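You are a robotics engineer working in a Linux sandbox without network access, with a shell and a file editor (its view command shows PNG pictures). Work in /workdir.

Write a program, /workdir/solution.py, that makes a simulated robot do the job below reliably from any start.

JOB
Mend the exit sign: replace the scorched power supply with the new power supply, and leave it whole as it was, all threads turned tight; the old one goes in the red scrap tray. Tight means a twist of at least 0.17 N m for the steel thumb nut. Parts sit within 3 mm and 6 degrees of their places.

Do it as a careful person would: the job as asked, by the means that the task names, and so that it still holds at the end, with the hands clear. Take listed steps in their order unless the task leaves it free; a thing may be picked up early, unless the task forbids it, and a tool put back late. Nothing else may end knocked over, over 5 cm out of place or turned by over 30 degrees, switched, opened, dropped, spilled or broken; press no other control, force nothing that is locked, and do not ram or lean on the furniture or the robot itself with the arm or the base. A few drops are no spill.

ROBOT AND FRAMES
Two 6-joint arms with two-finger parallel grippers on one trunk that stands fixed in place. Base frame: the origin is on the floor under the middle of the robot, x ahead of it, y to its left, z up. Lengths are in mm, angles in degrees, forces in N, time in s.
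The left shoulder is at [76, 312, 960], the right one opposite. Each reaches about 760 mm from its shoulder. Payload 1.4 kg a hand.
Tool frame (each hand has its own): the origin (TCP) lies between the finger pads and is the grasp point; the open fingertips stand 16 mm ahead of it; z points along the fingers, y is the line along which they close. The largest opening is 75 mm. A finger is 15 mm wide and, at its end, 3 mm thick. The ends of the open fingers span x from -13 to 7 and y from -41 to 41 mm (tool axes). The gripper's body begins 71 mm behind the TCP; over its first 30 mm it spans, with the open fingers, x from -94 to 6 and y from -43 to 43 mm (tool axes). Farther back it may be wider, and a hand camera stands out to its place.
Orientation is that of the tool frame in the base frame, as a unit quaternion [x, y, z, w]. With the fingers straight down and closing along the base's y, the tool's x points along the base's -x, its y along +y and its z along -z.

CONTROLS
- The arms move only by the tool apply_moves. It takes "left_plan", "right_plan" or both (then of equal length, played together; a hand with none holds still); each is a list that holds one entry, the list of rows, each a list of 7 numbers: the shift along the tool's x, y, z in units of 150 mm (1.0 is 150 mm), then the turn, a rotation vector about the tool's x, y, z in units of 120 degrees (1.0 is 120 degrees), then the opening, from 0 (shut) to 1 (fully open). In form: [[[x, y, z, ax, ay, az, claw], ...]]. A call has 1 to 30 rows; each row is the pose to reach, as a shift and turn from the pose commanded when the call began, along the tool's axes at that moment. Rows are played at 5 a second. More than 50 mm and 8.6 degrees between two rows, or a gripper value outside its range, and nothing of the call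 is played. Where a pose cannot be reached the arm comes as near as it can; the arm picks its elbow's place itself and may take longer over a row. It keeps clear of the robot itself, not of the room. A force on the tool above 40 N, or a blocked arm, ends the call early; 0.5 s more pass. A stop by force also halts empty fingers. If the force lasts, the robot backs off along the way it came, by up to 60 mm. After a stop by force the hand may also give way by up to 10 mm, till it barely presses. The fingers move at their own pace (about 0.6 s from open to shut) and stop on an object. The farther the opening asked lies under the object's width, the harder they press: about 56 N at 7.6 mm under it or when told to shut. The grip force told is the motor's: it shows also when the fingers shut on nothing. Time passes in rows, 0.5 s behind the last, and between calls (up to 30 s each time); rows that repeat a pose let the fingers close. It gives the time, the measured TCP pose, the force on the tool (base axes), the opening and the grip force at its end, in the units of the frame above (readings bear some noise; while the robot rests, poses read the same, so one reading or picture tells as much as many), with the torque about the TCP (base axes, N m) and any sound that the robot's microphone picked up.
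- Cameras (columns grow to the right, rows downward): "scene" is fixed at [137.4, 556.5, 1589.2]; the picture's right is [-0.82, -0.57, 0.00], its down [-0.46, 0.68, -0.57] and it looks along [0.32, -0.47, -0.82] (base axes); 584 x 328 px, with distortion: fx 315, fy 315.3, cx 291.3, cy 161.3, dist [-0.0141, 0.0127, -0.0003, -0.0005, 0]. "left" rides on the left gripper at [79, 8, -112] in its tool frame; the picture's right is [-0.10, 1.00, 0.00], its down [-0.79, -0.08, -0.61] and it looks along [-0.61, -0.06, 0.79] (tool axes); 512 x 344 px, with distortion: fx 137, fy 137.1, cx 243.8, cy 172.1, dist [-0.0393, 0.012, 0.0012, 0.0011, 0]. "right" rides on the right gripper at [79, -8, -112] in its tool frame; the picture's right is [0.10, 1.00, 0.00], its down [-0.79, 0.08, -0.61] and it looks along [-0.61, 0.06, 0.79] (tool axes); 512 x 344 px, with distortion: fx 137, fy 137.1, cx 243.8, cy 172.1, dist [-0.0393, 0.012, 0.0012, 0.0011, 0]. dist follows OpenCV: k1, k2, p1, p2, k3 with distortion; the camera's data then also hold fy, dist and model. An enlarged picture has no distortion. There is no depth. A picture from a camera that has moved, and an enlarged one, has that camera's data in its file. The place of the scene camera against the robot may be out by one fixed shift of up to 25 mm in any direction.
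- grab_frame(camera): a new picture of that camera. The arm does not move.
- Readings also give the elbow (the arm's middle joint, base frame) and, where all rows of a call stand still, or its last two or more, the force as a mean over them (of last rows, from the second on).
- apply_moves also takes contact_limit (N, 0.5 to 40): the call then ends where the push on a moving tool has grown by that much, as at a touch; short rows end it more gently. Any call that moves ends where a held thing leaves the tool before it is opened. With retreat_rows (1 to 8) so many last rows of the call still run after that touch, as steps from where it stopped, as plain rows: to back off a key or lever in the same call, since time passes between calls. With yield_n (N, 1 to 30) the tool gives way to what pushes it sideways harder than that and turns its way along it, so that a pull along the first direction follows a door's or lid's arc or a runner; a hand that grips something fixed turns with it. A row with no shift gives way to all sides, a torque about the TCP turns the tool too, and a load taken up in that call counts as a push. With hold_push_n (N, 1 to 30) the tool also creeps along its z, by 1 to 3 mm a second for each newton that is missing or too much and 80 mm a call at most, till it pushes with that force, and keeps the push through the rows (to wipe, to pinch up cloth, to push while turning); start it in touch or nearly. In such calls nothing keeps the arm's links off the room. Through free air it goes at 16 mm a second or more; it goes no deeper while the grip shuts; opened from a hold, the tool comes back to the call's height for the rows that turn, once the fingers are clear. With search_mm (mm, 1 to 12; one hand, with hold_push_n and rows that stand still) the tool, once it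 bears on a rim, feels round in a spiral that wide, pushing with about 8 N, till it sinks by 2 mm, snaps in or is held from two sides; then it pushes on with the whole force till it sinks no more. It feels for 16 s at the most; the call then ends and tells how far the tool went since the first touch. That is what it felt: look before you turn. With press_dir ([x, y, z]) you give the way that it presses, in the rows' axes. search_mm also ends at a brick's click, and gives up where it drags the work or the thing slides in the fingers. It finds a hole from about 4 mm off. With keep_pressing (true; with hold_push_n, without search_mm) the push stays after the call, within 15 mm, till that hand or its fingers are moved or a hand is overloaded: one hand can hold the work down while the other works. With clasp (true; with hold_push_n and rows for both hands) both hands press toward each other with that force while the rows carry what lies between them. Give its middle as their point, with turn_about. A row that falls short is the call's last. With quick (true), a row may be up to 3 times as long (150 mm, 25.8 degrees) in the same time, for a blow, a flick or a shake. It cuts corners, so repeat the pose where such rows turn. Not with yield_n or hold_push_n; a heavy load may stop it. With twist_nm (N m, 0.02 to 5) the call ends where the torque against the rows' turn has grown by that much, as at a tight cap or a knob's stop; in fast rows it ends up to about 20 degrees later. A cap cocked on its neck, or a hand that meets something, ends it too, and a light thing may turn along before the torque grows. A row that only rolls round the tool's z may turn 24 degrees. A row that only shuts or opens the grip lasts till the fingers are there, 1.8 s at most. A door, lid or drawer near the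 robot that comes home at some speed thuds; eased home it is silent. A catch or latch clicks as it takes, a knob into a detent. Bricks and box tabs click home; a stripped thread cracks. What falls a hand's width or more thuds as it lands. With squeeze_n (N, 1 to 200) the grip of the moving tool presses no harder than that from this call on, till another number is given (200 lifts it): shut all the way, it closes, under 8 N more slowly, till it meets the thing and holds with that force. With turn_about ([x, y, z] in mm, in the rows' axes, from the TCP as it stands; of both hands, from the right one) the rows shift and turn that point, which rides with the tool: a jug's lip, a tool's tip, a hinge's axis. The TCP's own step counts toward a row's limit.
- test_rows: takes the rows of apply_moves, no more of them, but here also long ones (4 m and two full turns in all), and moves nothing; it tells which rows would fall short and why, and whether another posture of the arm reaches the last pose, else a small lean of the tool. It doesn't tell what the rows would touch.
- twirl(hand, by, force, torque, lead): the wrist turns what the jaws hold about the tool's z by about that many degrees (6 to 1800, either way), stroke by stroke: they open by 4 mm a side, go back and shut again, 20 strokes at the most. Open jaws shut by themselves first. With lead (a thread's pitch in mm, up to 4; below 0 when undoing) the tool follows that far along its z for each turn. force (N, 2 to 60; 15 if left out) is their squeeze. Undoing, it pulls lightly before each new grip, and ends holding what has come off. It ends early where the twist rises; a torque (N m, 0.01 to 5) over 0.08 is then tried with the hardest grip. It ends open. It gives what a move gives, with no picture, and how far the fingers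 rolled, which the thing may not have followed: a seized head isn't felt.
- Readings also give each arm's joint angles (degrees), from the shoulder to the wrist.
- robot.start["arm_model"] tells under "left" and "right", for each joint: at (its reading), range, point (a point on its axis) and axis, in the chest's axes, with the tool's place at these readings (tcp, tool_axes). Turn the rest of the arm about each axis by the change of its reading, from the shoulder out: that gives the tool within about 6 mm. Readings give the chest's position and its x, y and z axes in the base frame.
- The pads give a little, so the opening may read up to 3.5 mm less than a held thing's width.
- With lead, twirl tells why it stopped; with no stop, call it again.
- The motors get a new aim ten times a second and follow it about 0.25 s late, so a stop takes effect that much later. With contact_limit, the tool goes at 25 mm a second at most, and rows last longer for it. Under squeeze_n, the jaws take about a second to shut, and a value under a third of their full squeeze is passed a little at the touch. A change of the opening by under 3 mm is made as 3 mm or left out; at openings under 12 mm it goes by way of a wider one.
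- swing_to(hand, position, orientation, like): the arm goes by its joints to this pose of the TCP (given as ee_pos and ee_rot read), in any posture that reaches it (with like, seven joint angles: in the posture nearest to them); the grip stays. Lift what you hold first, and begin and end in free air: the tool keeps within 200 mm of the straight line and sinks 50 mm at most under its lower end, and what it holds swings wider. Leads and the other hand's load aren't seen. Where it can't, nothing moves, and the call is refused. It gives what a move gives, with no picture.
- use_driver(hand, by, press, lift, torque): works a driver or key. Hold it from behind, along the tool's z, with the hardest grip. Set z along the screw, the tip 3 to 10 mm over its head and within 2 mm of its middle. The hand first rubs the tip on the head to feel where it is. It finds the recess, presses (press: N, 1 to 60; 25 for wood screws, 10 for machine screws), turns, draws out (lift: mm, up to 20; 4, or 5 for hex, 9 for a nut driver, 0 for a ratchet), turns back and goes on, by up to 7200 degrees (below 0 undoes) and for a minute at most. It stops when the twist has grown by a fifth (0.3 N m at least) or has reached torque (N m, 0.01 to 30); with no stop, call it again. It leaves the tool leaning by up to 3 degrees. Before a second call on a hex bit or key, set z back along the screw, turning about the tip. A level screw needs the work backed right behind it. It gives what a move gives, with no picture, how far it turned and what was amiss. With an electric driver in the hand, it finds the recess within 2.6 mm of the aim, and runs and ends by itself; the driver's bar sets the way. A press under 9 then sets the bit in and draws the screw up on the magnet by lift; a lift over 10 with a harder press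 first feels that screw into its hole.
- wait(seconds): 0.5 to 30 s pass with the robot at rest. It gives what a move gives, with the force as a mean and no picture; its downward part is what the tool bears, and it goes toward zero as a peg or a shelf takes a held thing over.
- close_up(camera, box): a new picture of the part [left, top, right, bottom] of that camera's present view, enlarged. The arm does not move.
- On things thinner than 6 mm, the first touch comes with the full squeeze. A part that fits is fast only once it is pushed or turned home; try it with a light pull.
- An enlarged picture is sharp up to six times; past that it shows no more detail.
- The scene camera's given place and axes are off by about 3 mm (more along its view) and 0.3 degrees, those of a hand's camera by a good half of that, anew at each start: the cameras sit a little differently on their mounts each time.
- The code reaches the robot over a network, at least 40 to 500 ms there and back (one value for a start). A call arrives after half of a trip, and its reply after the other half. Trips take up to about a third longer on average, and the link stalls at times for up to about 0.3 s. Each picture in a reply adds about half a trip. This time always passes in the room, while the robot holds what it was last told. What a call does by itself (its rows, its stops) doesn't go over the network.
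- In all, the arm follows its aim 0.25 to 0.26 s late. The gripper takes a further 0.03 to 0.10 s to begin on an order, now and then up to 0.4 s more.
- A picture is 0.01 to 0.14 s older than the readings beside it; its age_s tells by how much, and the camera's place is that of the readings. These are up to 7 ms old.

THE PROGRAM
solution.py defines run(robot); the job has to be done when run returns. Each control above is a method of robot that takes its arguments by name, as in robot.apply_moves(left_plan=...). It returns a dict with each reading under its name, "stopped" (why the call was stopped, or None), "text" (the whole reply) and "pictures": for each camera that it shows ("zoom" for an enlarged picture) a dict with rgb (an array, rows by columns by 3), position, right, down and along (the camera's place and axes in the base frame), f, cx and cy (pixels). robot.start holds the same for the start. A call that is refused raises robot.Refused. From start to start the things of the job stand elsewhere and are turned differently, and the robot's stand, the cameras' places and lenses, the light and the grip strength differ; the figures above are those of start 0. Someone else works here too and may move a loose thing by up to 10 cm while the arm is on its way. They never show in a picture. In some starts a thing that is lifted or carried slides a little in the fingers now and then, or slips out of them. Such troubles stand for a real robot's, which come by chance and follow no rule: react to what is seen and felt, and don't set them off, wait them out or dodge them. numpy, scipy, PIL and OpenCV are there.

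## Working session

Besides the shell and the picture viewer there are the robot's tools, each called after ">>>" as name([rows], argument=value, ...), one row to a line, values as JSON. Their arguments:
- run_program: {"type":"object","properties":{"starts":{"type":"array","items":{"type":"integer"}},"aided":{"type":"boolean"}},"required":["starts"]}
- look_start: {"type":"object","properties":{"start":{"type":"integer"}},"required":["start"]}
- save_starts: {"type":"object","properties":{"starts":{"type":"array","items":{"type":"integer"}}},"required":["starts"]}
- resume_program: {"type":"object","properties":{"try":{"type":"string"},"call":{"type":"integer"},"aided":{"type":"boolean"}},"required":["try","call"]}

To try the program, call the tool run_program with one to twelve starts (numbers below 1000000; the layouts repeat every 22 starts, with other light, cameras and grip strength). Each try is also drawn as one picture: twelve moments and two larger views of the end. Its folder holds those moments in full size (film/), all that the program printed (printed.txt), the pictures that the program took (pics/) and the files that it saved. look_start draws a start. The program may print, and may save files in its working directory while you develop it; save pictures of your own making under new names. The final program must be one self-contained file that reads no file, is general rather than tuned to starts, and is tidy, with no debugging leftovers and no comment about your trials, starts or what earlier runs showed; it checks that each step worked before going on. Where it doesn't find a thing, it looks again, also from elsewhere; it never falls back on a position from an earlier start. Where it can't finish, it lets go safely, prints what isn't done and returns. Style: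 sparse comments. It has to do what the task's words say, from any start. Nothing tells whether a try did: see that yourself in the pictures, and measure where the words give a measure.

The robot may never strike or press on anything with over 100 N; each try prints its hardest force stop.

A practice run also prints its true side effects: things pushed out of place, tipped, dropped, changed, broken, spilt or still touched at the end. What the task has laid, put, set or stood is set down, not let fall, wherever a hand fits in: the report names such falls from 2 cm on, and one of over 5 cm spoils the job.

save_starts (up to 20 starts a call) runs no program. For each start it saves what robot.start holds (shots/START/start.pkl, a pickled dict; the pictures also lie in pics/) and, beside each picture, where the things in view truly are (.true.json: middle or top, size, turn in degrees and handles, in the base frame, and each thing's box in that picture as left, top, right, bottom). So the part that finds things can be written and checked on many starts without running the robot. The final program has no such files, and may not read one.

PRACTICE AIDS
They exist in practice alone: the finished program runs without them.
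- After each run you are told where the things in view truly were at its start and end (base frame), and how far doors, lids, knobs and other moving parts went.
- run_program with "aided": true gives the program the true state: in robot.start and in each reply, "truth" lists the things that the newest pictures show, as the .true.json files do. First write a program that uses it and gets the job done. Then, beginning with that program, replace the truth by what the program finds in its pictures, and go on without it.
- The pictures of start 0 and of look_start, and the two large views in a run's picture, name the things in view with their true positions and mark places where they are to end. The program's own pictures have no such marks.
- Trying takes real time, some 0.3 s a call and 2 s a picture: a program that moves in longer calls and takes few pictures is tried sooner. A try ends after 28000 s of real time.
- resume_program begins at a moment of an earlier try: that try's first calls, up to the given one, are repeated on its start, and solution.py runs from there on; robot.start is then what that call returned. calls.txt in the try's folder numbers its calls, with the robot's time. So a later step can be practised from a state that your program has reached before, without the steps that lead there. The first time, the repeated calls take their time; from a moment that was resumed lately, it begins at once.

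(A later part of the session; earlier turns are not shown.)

```bash
cd /workdir && cat src/a_geom* src/b_shapes*
```

```text
"""Mends the exit sign: takes it apart, swaps the power supply and builds it up again."""
import collections
import contextlib
import copy
import functools
import itertools

import cv2
import numpy as np
from scipy.spatial.transform import Rotation


# ---------------------------------------------------------------- geometry (mm, degrees)

def rot(v):
    return cv2.Rodrigues(np.radians(np.asarray(v, float)))[0]


def rotvec(T):
    return Rotation.from_matrix(T[:3, :3]).as_rotvec(degrees=True)


def pose(p=(0, 0, 0), R=None):
    T = np.eye(4)
    T[:3, 3] = p
    if R is not None:
        T[:3, :3] = R
    return T


def shift(x=0.0, y=0.0, z=0.0):
    return pose((x, y, z))


def turn(x=0.0, y=0.0, z=0.0):
    return pose(R=rot((x, y, z)))


def inv(T):
    return np.linalg.inv(T)


def apply(T, points):
    return np.asarray(points, float) @ T[:3, :3].T + T[:3, 3]


def as_pose(v):
    return pose(v[:3], rot(v[3:]))


def as_vector(T):
    return np.r_[T[:3, 3], rotvec(T)]


def wrap(angle, period=360.0):
    return (angle + period / 2) % period - period / 2


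def yaw_of(T):
    return bearing(T[:, 0])


def tilt_of(T):
    return np.degrees(np.arccos(np.clip(T[2, 2], -1, 1)))


def level(T):
    return pose(T[:3, 3]) @ turn(z=yaw_of(T))


def gap(A, B):
    """The shift and turn from A to B, in the axes that both are given in."""
    return np.r_[B[:3, 3] - A[:3, 3], rotvec(B[:3, :3] @ A[:3, :3].T)]


def bearing(v):
    return np.degrees(np.arctan2(v[1], v[0]))


def norm(v):
    return np.linalg.norm(v, axis=-1)


def unit(v):
    return v / np.maximum(norm(v), 1e-9)[..., None]


# ---------------------------------------------------------------- shapes

TABLE, WOOD, ALU, GREEN, WHITE, BLACK, STEEL, BLUE, YELLOW, BROWN, RED, FINGER, HOLE, MIRROR, OTHER = range(15)

# How each material looks (log brightness, log red/green, log blue/yellow) and how much that varies.
LOOK, SPREAD = np.hsplit(np.array([
    [0.0, -0.15, -0.12, 0.35, 0.04, 0.05], [0.0, 0.27, -0.55, 0.4, 0.05, 0.08], [0.25, 0.04, -0.1, 0.4, 0.05, 0.08],
    [-0.45, -0.8, -0.2, 0.5, 0.25, 0.3], [0.65, 0.02, -0.07, 0.2, 0.04, 0.05], [-0.8, 0.04, -0.05, 0.25, 0.05, 0.06],
    [-0.05, 0.04, -0.08, 0.4, 0.04, 0.06], [-0.35, -0.6, 0.75, 0.5, 0.2, 0.15], [0.1, 0.2, -1.3, 0.3, 0.08, 0.35],
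    [-0.7, 0.35, -0.55, 0.35, 0.08, 0.12], [-0.7, 1.3, -0.8, 0.4, 0.25, 0.25], [-0.95, 0.05, -0.12, 0.2, 0.06, 0.08],
    [-1.6, 0.0, -0.05, 0.3, 0.2, 0.2], [-0.3, 0.0, -0.1, 2.0, 0.5, 0.5], [0.0, 0.0, -0.1, 2.0, 1.0, 1.0]]), 2)


class Prism:
    """A convex solid between two matching polygons. A surface is twice its material, plus one on top."""

    def __init__(self, bottom, top, material, sides=None, bevel=0.0, traced=True):
        bottom, top = np.array(bottom, float), np.array(top, float)
        n = len(bottom)
        self.corners = V = np.vstack([bottom, top])
        self.surfaces = np.r_[np.full(n + 1, 2 * (material if sides is None else sides)), 2 * material + 1]
        self.bevel, self.traced = bevel, traced
        self.middle = V.mean(0)
        self.radius = norm(V - self.middle).max()
        i = np.arange(n)
        j = (i + 1) % n
        caps = [np.cross(p - p.mean(0), p[j] - p.mean(0)).sum(0) for p in (bottom, top)]
        normals = unit(np.vstack([np.cross(top[j] - bottom, top - bottom[j])] + caps))
        centres = np.vstack([(bottom + bottom[j] + top + top[j]) / 4, bottom.mean(0), top.mean(0)])
        self.normals = normals * np.sign(((centres - self.middle) * normals).sum(1))[:, None]
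        self.offsets = (self.normals * centres).sum(1)
        # Each edge: its two corners and its two faces.
        self.edges = np.vstack([np.c_[i, j, i, np.full(n, n)], np.c_[i + n, j + n, i, np.full(n, n + 1)],
                                np.c_[j, j + n, i, j]])

    def moved(self, T):
        solid = copy.copy(self)
        solid.corners, solid.middle, solid.normals = apply(T, self.corners), apply(T, self.middle), self.normals @ T[:3, :3].T
        solid.offsets = self.offsets + solid.normals @ T[:3, 3]
        return solid

    def distance(self, points):
        return (points @ self.normals.T - self.offsets).max(-1)

    def hit(self, eye, rays):
        """The unit rays that meet the solid, how far off, and on which surface."""
        to = self.middle - eye
        near = np.flatnonzero(to @ to - (rays @ to) ** 2 <= self.radius ** 2)
        if not len(near):
            return near, near, near
        rate = rays[near] @ self.normals.T
        rate[np.abs(rate) < 1e-9] = 1e-9
        t = (self.offsets - self.normals @ eye) / rate
        entries = np.where(rate < 0, t, -np.inf)
        enter = entries.max(1)
        met = (enter < np.where(rate > 0, t, np.inf).min(1)) & (enter > 0)
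        return near[met], enter[met], self.surfaces[entries[met].argmax(1)]

    def outline(self, eye, spacing):
        """Points on the outline and round the top as seen from eye, the way out at each, and the surface inside."""
        front = self.normals @ eye > self.offsets
        first, second = front[self.edges[:, 2]], front[self.edges[:, 3]]
        e = self.edges[(first != second) | (second & (self.edges[:, 3] == len(front) - 1))]
        a, b = self.corners[e[:, 0]], self.corners[e[:, 1]]
        length = norm(b - a)
        count = np.where(length > 0.5, np.ceil(length / spacing), 0).astype(int)
        k = np.repeat(np.arange(len(e)), count)
        s = (np.arange(len(k)) - np.repeat(np.cumsum(count) - count, count) + 0.5) / count[k]
        points = a[k] + s[:, None] * (b - a)[k]
        inside, beyond = np.where(front[e[k, 3]], e[k, 3:1:-1].T, e[k, 2:].T)
        corner = self.normals[inside] + self.normals[beyond]
        crease = front[beyond, None]
        out = unit(np.cross((b - a)[k], points - eye))
        out *= np.sign((out * np.where(crease, self.normals[beyond], corner)).sum(1))[:, None]
        rounding = 2 * (out * corner).sum(1) / (corner * corner).sum(1) - 1
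        return points - self.bevel * np.where(crease, 0.29 * corner, rounding[:, None] * out), out, self.surfaces[inside]


class Body:
    def __init__(self, solids, T=None):
        self.solids, self.T = solids, np.eye(4) if T is None else T

    def moved(self, D):
        return Body(self.solids, D @ self.T)

    def corners(self):
        return apply(self.T, np.vstack([solid.corners for solid in self.solids]))

    def cloud(self, spacing=9.0):
        """The corners, and points along the lines between them."""
        chords = [pair for solid in self.solids for pair in itertools.combinations(solid.corners, 2)]
        points = np.vstack([np.linspace(a, b, int(norm(b - a) / spacing) + 2) for a, b in chords])
        thinned = points[np.unique(np.round(points / spacing), axis=0, return_index=True)[1]]
        return np.vstack([self.corners(), apply(self.T, thinned)])

    def distance(self, points):
        points = apply(inv(self.T), points)
        return np.min([solid.distance(points) for solid in self.solids], 0)


def slab(polygon, z0, z1, material, **kw):
    return Prism([(x, y, z0) for x, y in polygon], [(x, y, z1) for x, y in polygon], material, **kw)


def box(x0, x1, y0, y1, z0, z1, material, **kw):
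    return slab([(x0, y0), (x1, y0), (x1, y1), (x0, y1)], z0, z1, material, **kw)


def ring(r, z, count):
    a = np.arange(count) * 2 * np.pi / count
    return np.c_[r * np.cos(a), r * np.sin(a), np.full(count, z)]


def disc(x, y, r, z0, z1, material, count=12, **kw):
    return slab(ring(r / np.cos(np.pi / count), 0, count)[:, :2] + (x, y), z0, z1, material, **kw)


def bore(r, height):
    return [disc(0, 0, r, z, z + skin, HOLE, count=16) for z, skin in ((0, -0.05), (height, 0.05))]


# The sign's frame: on the bench under the middle of the hood, x along the arrow, y away from the robot.
STUD_X, STUD_TOP, DECK, POCKET, RIB_TOP = 134.0, 82.0, 26.0, 20.6, 33.5
HOOD_HEIGHT, CLAMP_HEIGHT, NUT_HEIGHT, SUPPLY_HEIGHT = 36.1, 40.8, 15.0, 24.0
TRAY_FLOOR, THREAD = 4.0, 6.0

BENCH = [box(-1500, 1500, -205, 200, -20, 0, TABLE, traced=False), box(-260, 260, 66, 200, 0, 0.05, OTHER, traced=False)]
BOARD = ([box(-175, 175, -50, 50, -0.2, 12.2, WOOD, bevel=1.9), box(-155, 155, -34, 34, 12.2, DECK, ALU, bevel=1.0),
          box(-38, 38, -13, 13, DECK, DECK + 0.05, OTHER, traced=False)]
         + [disc(x, y, 3.3, 12.2, 12.7, STEEL) for x in (-165, 165) for y in (-40, 40)]
         + [solid for s in (-1, 1) for solid in (
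             disc(s * STUD_X, 0, 2.8, DECK, STUD_TOP, MIRROR),
             disc(s * STUD_X, 0, 3.4, STUD_TOP, STUD_TOP + 2.5, OTHER, traced=False),
             box(s * 99, s * 111, -24, 24, DECK, RIB_TOP, ALU, traced=False),
             box(s * 47, s * 97, -15, 15, DECK, DECK + 1.8, WHITE))]
         + [box(x - 2.5, x + 2.5, y - 2.5, y + 2.5, DECK + 1.8, DECK + 2.1, YELLOW)
            for x in (-88, -72, -56, 56, 72, 88) for y in (-8, 8)])
HOOD = ([box(-115, 115, -27.9, 27.9, 0, HOOD_HEIGHT, GREEN, bevel=0.8),
         slab([(68, -18.9), (93.6, 0), (68, 18.9)], HOOD_HEIGHT, HOOD_HEIGHT + 0.1, WHITE)]
        + [box(*stroke, HOOD_HEIGHT, HOOD_HEIGHT + 0.1, WHITE) for stroke in (
            (42.9, 69, -6.7, 6.7), (-62.5, -55.1, -18.1, 18.1), (-56, -48, 11.6, 18.1), (-56, -48, -18.1, -11.6),
            (-56, -49, -2.8, 3.6), (-25.2, -17.8, -18.1, 18.1), (-15.4, -0.5, 11.6, 18.1), (-11.7, -4.3, -18.1, 12))]
        + [box(-46, -27, -18.1, 18.1, HOOD_HEIGHT, HOOD_HEIGHT + 0.1, OTHER, traced=False)])
CLAMP = [box(-17, 17.8, -21, 21, 0, CLAMP_HEIGHT, BLACK, bevel=0.7),
         box(16, 28.8, -21, 21, HOOD_HEIGHT + 0.3, CLAMP_HEIGHT, BLACK, bevel=0.7), *bore(3.6, CLAMP_HEIGHT)]
NUT = [disc(0, 0, 11.95, 4.5, NUT_HEIGHT, STEEL, count=32, sides=MIRROR), disc(0, 0, 11.9, 4.5, 4.45, STEEL, count=32),
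       disc(0, 0, 6.8, 4.5, 0, STEEL, count=16, sides=MIRROR), *bore(3.3, NUT_HEIGHT)]
SUPPLY = [box(-36.8, 36.8, -12, 12, 0, SUPPLY_HEIGHT, BLUE, bevel=1.2),
          box(-28, 28, -8.5, 8.5, SUPPLY_HEIGHT, SUPPLY_HEIGHT + 0.1, WHITE)]
SCORCHED = [box(-36.8, 36.8, -12, 12, 0, SUPPLY_HEIGHT, BROWN, bevel=1.2)]
TRAY_RIM = np.array([(75, -51.5), (75, 51.5), (69, 57.5), (-69, 57.5), (-75, 51.5), (-75, -51.5), (-69, -57.5), (69, -57.5)])
TRAY_RINGS = np.array([np.c_[TRAY_RIM - inset * np.sign(TRAY_RIM), np.full(8, z)]
                       for inset, z in ((2.3, 2), (5.3, 2), (0, 29.5), (3, 29.5))])
TRAY = [slab(TRAY_RINGS[1, :, :2], 0, TRAY_FLOOR, RED, traced=False)] + [
    Prism(*TRAY_RINGS[[[0, 0, 1, 1], [2, 2, 3, 3]], [k, k - 1, k - 1, k]], RED, traced=k % 2 == 1) for k in range(8)]

# Cross-sections of a finger in the tool frame: z, front x, back x, inner y, outer y.
FINGER_SECTIONS = [(16, 2.5, -0.8, 0, 1.5), (14.5, 6, -5.4, 0, 3.0), (11, 6, -9.3, 0, 3.3), (-5, 6, -21.4, -0.1, 6.3),
                   (-9, 6, -26.2, 0.5, 6.5), (-25, 6, -40.5, 1.4, 12.8), (-45, 6, -64.4, 4.4, 21.3),
                   (-52, 6, -94, 3, 26), (-71, 6, -94, 3, 27)]


@functools.lru_cache(maxsize=64)
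def gripper_solids(width):
    solids = [box(-94, 6, -50, 50, -101, -68, FINGER, traced=False),
              disc(-44, 0, 30, -200, -101, FINGER, count=8, traced=False),
              box(64, 108, -28, 28, -144, -98, FINGER, traced=False)]
    for side in (-1, 1):
        cuts = [[(x, side * (width / 2 + y), z) for x, y in ((front, inner), (front, outer), (back, outer), (back, inner))]
                for z, front, back, inner, outer in FINGER_SECTIONS]
        solids += [Prism(a, b, FINGER, traced=a[0][2] > -40) for a, b in zip(cuts, cuts[1:])]
    return solids


def gripper_points(width):
    return Body(gripper_solids(width)).cloud()


FINGERS_DOWN = pose(R=[[0, -1, 0], [-1, 0, 0], [0, 0, -1]])


def hand(point, yaw, pitch, lean=0.0):
    """The tool's pose with the middle of its pads at the point. At yaw 0 the camera is on the robot's side."""
    return pose(point) @ turn(z=yaw) @ turn(y=lean) @ FINGERS_DOWN @ turn(y=-pitch) @ shift(z=-10)


# The ways a part may lie: tipped about x or y after a turn about z.
UPRIGHT = (0, 0, 0)
LIES = {BLACK: [(0, 73, 0), (0, -90, 0), (0, 90, 90), (0, -90, 90), (0, 180, 0)],
        STEEL: [(0, 42, 0), (0, 90, 0), (0, 180, 0)], BLUE: [(90, 0, 0), (180, 0, 0)]}


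def laid(solids, lie):
    """The solids as they lie, standing on the origin."""
    if lie == UPRIGHT:
        return solids
    T = turn(*lie[:2]) @ turn(z=lie[2])
    corners = Body(solids, T).corners()
    foot = (corners.min(0) + corners.max(0)) / 2 - (0, 0, np.ptp(corners[:, 2]) / 2)
    return [solid.moved(pose(-foot) @ T) for solid in solids]


class Part(Body):
    """A loose thing. It is gripped across its y axis, at a height and at one of some places along its x axis.
    rim is the height at which it first meets the sign on its way home, play how far off it may be there."""

    def __init__(self, name, shape, home, material, grip_height=0.0, grip_places=(0,), rim=0.0, play=0.0):
        self.arm, self.found, self.loose = None, True, False
        super().__init__(shape, home)
        self.name, self.shape, self.home, self.material = name, shape, home, material
        self.upright_grip, self.rim, self.play = (grip_height, grip_places), rim, play
        self.lay(UPRIGHT)

    def lay(self, lie):
        self.lie, self.tipped, self.solids = lie, lie != UPRIGHT, laid(self.shape, lie)
        self.round = self.shape is NUT and lie[1] % 180 == 0
        self.points = Body(self.solids).cloud()
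        self.length, self.width, self.height = np.ptp(self.points, axis=0)
        self.grip_height, self.grip_places = (0.6 * self.height, (0.2 * self.length,)) if self.tipped else self.upright_grip
        self.opening = min(round(self.width) + 22, 75)

    @property
    def T(self):
        return self.arm.tool @ self.place if self.arm else self.place

    @T.setter
    def T(self, T):
        self.place = inv(self.arm.tool) @ T if self.arm else T

    @property
    def lift(self):
        return self.T[2, 3] - self.home[2, 3]

    def give_to(self, arm):
        T, self.arm = self.T, arm
        self.T = T

    def over_home(self, T):
        return norm(T[:2, 3] - self.home[:2, 3]) < 5 and tilt_of(T) < 12 and not self.tipped

    def is_home(self):
        """Whether it rests in its seat; a nut anywhere on its thread."""
        off = gap(self.home, self.T)
        if self.solids is NUT:
            off[2:] = max(off[2] - THREAD, 0), tilt_of(self.T), 0, 0
        return self.found and not (self.arm or self.loose or self.tipped) and norm(off[:3]) < 2.4 and norm(off[3:]) < 4.5

    def fits(self, width):
        return np.ptp(self.solids[0].corners[:, 1]) - 4 < width < self.width + 2
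```

```bash
cd /workdir && cat src/c_vision*
```

```text
# ---------------------------------------------------------------- seeing

def colour_features(rgb):
    log = np.log(rgb + 6)
    r, g, b = log[..., 0], log[..., 1], log[..., 2]
    return np.stack([(r + g + b) / 3, r - g, b - (r + g) / 2], -1)


def sample(image, uv):
    uv = np.asarray(uv, np.float32)
    flat = uv.reshape(-1, 2)
    grid = np.zeros((-(-max(len(flat), 1) // 1024) * 1024, 2), np.float32)
    grid[:len(flat)] = flat
    out = cv2.remap(image, grid.reshape(-1, 1024, 2), None, cv2.INTER_LINEAR, borderMode=cv2.BORDER_REPLICATE)
    return out.reshape((-1,) + image.shape[2:])[:len(flat)].reshape(uv.shape[:-1] + image.shape[2:])


class Picture:
    """T is the camera's pose: first as the robot gives it, later in the sign's frame."""

    def __init__(self, data):
        self.rgb = np.asarray(data["rgb"]).astype(np.float32)
        self.features = colour_features(cv2.GaussianBlur(self.rgb, (0, 0), 0.7))
        self.size = np.array(self.rgb.shape[1::-1])
        self.focal = np.array([data["f"], data.get("fy", data["f"])], float)
        self.centre = np.array([data["cx"], data["cy"]], float)
        self.dist = np.asarray(data.get("dist", np.zeros(5)), float)
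        axes = np.column_stack([data["right"], data["down"], data["along"]])
        self.T = pose(data["position"], Rotation.from_matrix(axes).as_matrix())
        self.sure = False
        self.id = data.get("id")  #DEV

    def project(self, points):
        points = apply(inv(self.T), points)
        xy = points[..., :2] / np.maximum(points[..., 2:], 1e-3)
        if self.dist.any():
            k1, k2, p1, p2, k3 = self.dist
            x, y = xy[..., 0], xy[..., 1]
            r2 = np.minimum(x * x + y * y, 6.0)
            radial = 1 + r2 * (k1 + r2 * (k2 + r2 * k3))
            xy = np.stack([x * radial + 2 * p1 * x * y + p2 * (r2 + 2 * x * x),
                           y * radial + p1 * (r2 + 2 * y * y) + 2 * p2 * x * y], -1)
        return xy * self.focal + self.centre

    def rays(self, uv):
        xy = (np.asarray(uv, float) - self.centre) / self.focal
        return unit(np.concatenate([xy, np.ones_like(xy[..., :1])], -1)) @ self.T[:3, :3].T

    def on_level(self, uv, z):
        rays = self.rays(uv)
        return self.T[:3, 3] + rays * (z - self.T[2, 3]) / np.minimum(rays[..., 2:], -1e-3)

    def shows(self, points, margin=4):
        uv = self.project(points)
        return ((uv > margin) & (uv < self.size - 1 - margin)).all(-1)

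    def pixel_size(self, points):
        return np.maximum((points - self.T[:3, 3]) @ self.T[:3, 2], 40) / self.focal[0]


def cast(bodies, eye, rays):
    """Distance and surface of what each ray meets first."""
    depth, surface = np.full(len(rays), np.inf), np.full(len(rays), 2 * OTHER)
    for body in bodies:
        origin, local = apply(inv(body.T), eye), rays @ body.T[:3, :3]
        for solid in body.solids:
            which, distance, face = solid.hit(origin, local)
            if len(which):
                nearer = distance < depth[which]
                depth[which[nearer]], surface[which[nearer]] = distance[nearer], face[nearer]
    return depth, surface


class Edges:
    """The edge points of some bodies that a picture should show, and where it does show them."""

    def __init__(self, picture, bodies, others, reach):
        self.picture, eye = picture, picture.T[:3, 3]
        pieces = []
        for body in bodies:
            for solid in body.solids:
                if solid.traced:
                    points, outs, inner = solid.outline(apply(inv(body.T), eye), 6 * picture.pixel_size(apply(body.T, solid.middle)))
                    pieces.append((apply(body.T, points), outs @ body.T[:3, :3].T, inner))
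        points, outs, inner = (np.concatenate(column) for column in zip(*pieces))
        shown = picture.shows(points)
        points, outs, inner = points[shown], outs[shown], inner[shown]
        uv = picture.project(points)
        along = unit(picture.project(points + 0.1 * np.cross(outs, unit(points - eye))) - uv)
        normal = along[:, ::-1] * (1, -1)
        across = (normal * (picture.project(points + 0.1 * outs) - uv)).sum(1)
        normal *= np.sign(across)[:, None]
        pixel = 0.1 / np.maximum(np.abs(across), 1e-3)

        offsets = np.array([-3.5, -1.0, 1.2, 4.0])[:, None] * pixel + np.array([0, 0, 0.3, 0.3])[:, None]
        depth, surface = cast(bodies + others, eye, unit(points + offsets[..., None] * outs - eye).reshape(-1, 3))
        depth, surface = depth.reshape(4, -1) - norm(points - eye), surface.reshape(4, -1)
        # The tops of these materials look much like their sides.
        inner, surface = (s - s % 2 * np.isin(s // 2, (WOOD, WHITE, STEEL, YELLOW, RED, FINGER, MIRROR)) for s in (inner, surface))
        outer = surface[2]
        step = LOOK[outer // 2] - LOOK[inner // 2]
        weights = step / (SPREAD[outer // 2] ** 2 + SPREAD[inner // 2] ** 2)
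        contrast = (weights * step).sum(1)
        sure = contrast > 2.5
        keep = ((surface[0] == inner) & (surface[1] == inner) & (outer != inner) & (surface[3] == outer)
                & (depth[1] > -6 - 8 * pixel) & ((depth[2] > -2 - 4 * pixel) | (inner // 2 == outer // 2)) & (sure | (reach <= 6)))
        self.points, self.normal, self.sure = points[keep], normal[keep], sure[keep]
        self.weights = weights[keep] / np.maximum(contrast[keep], 1e-6)[:, None]
        self.inner, self.outer = inner[keep], outer[keep]  #DEV
        self.search(uv[keep], reach)

    def profile(self, image, uv, offsets):
        line = uv[:, None] + offsets[:, None] * self.normal[:, None]
        along = self.normal[:, None, ::-1] * (1, -1)
        return sum(sample(image, line + k * along) for k in (-1.3, 0, 1.3)) / 3

    def search(self, uv, reach):
        level = self.profile(self.picture.features, uv, np.arange(-reach - 3, reach + 4))
        change = (level[:, 3:-1] + level[:, 4:] - level[:, 1:-3] - level[:, :-4]) / 2
        step = np.where(self.sure[:, None], (change * self.weights[:, None]).sum(-1), norm(change / (0.9, 0.45, 0.6)))
        peak = (step[:, 1:-1] >= step[:, :-2]) & (step[:, 1:-1] >= step[:, 2:]) & (step[:, 1:-1] > 0.16)
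        t = np.arange(-reach, reach + 1)
        score = np.where(peak, np.minimum(step[:, 1:-1], 0.5) * (1 - 0.5 * np.abs(t) / reach), 0)
        uv = uv + t[score.argmax(1), None] * self.normal
        fine = np.arange(-3, 3.01, 0.5)
        for _ in range(2):
            rgb = self.profile(self.picture.rgb, uv, fine)
            # The edge lies where the inner colour fades just as the outer one comes in.
            ends = np.stack([rgb[:, :3].mean(1), rgb[:, -3:].mean(1)], 1)
            gram = ends @ ends.transpose(0, 2, 1)
            gram += 0.04 * gram.mean((1, 2), keepdims=True) + np.eye(2)
            rates = np.linalg.solve(gram, ends @ np.diff(rgb, axis=1).transpose(0, 2, 1))
            slope = np.maximum(-rates[:, 0], 0) * np.maximum(rates[:, 1], 0)
            uv = uv + ((slope @ (fine[1:] - 0.25)) / (slope.sum(1) + 1e-6))[:, None] * self.normal
        self.uv, self.found = uv, score.max(1) > 0

    def errors(self, D, pivot):
        """Pixel errors after the motion D, and their slopes for a further motion in the pivot's axes."""
        points = apply(D, self.points)
        at = self.picture.project(points)
        pull = np.stack([((self.picture.project(points + 0.01 * axis) - at) * self.normal).sum(1) / 0.01
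                         for axis in pivot[:3, :3].T], 1)
        twist = np.radians(np.cross(apply(inv(pivot), points), pull))
        return ((self.uv - at) * self.normal).sum(1), np.hstack([pull, twist])


class Fit:
    """The motion D that lays the bodies' edges on those in the pictures. spread limits it, in the pivot's axes."""

    def __init__(self, pictures, bodies, pivot, spread, within, others=(), carried=()):
        self.id = logfit(locals())  #DEV
        spread = np.asarray(spread, float)
        self.D, self.share, self.count, self.sought, self.covariance = np.eye(4), 0.0, 0, 1, np.diag(spread ** 2)
        widest = np.clip(within / min(picture.pixel_size(pivot[:3, 3]) for picture in pictures), 5, 40)
        for reach in np.geomspace(widest, 2, int(np.log(widest / 2) * 2) + 2).round().astype(int):
            around = list(others) + [body.moved(self.D) for body in carried]
            edges = [Edges(picture, [body.moved(self.D) for body in bodies], around, reach) for picture in pictures]
            found, sure = np.concatenate([e.found for e in edges]), np.concatenate([e.sure for e in edges])
            if len(found) < 8:
                if reach > 6:
                    continue
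                return
            begin = inv(self.D)
            for scale in np.geomspace(max(reach * 0.6, 0.8), max(reach * 0.15, 0.5), 5):
                at = self.D @ pivot
                error, J = (np.concatenate(column) for column in zip(*[e.errors(self.D @ begin, at) for e in edges]))
                weight = found * np.where(sure, 1, 0.6) / (1 + (error / scale) ** 2) ** 2 / (2 * scale) ** 2
                H = (J.T * weight) @ J + np.diag(spread ** -2.0)
                pulled = (J.T * weight) @ error - as_vector(inv(pivot) @ at) / spread ** 2
                self.D = as_pose(as_vector(at @ as_pose(np.linalg.solve(H, pulled)) @ inv(pivot)))
        good = found & (np.abs(error) < 1.2)
        self.count, self.sought = int(good.sum()), len(good)
        self.share = np.average(good, weights=np.where(sure, 1, 0.25))
        axes = np.kron(np.eye(2), at[:3, :3])
        self.covariance = axes @ np.linalg.inv(H) @ axes.T
        self.debug = edges, self.D @ begin, good, error  #DEV


def best_fit(pictures, bodies, pivot, ranges, others, carried=()):
    """Tries ever wider ranges (spread, within), and keeps a wider fit only where it is clearly better."""
    best = None
    for spread, within in ranges:
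        fit = Fit(pictures, bodies, pivot, spread, within, others, carried)
        if best is None or fit.share > best.share + 0.07:
            best = fit
        if best.share > 0.88:
            break
    return best
```

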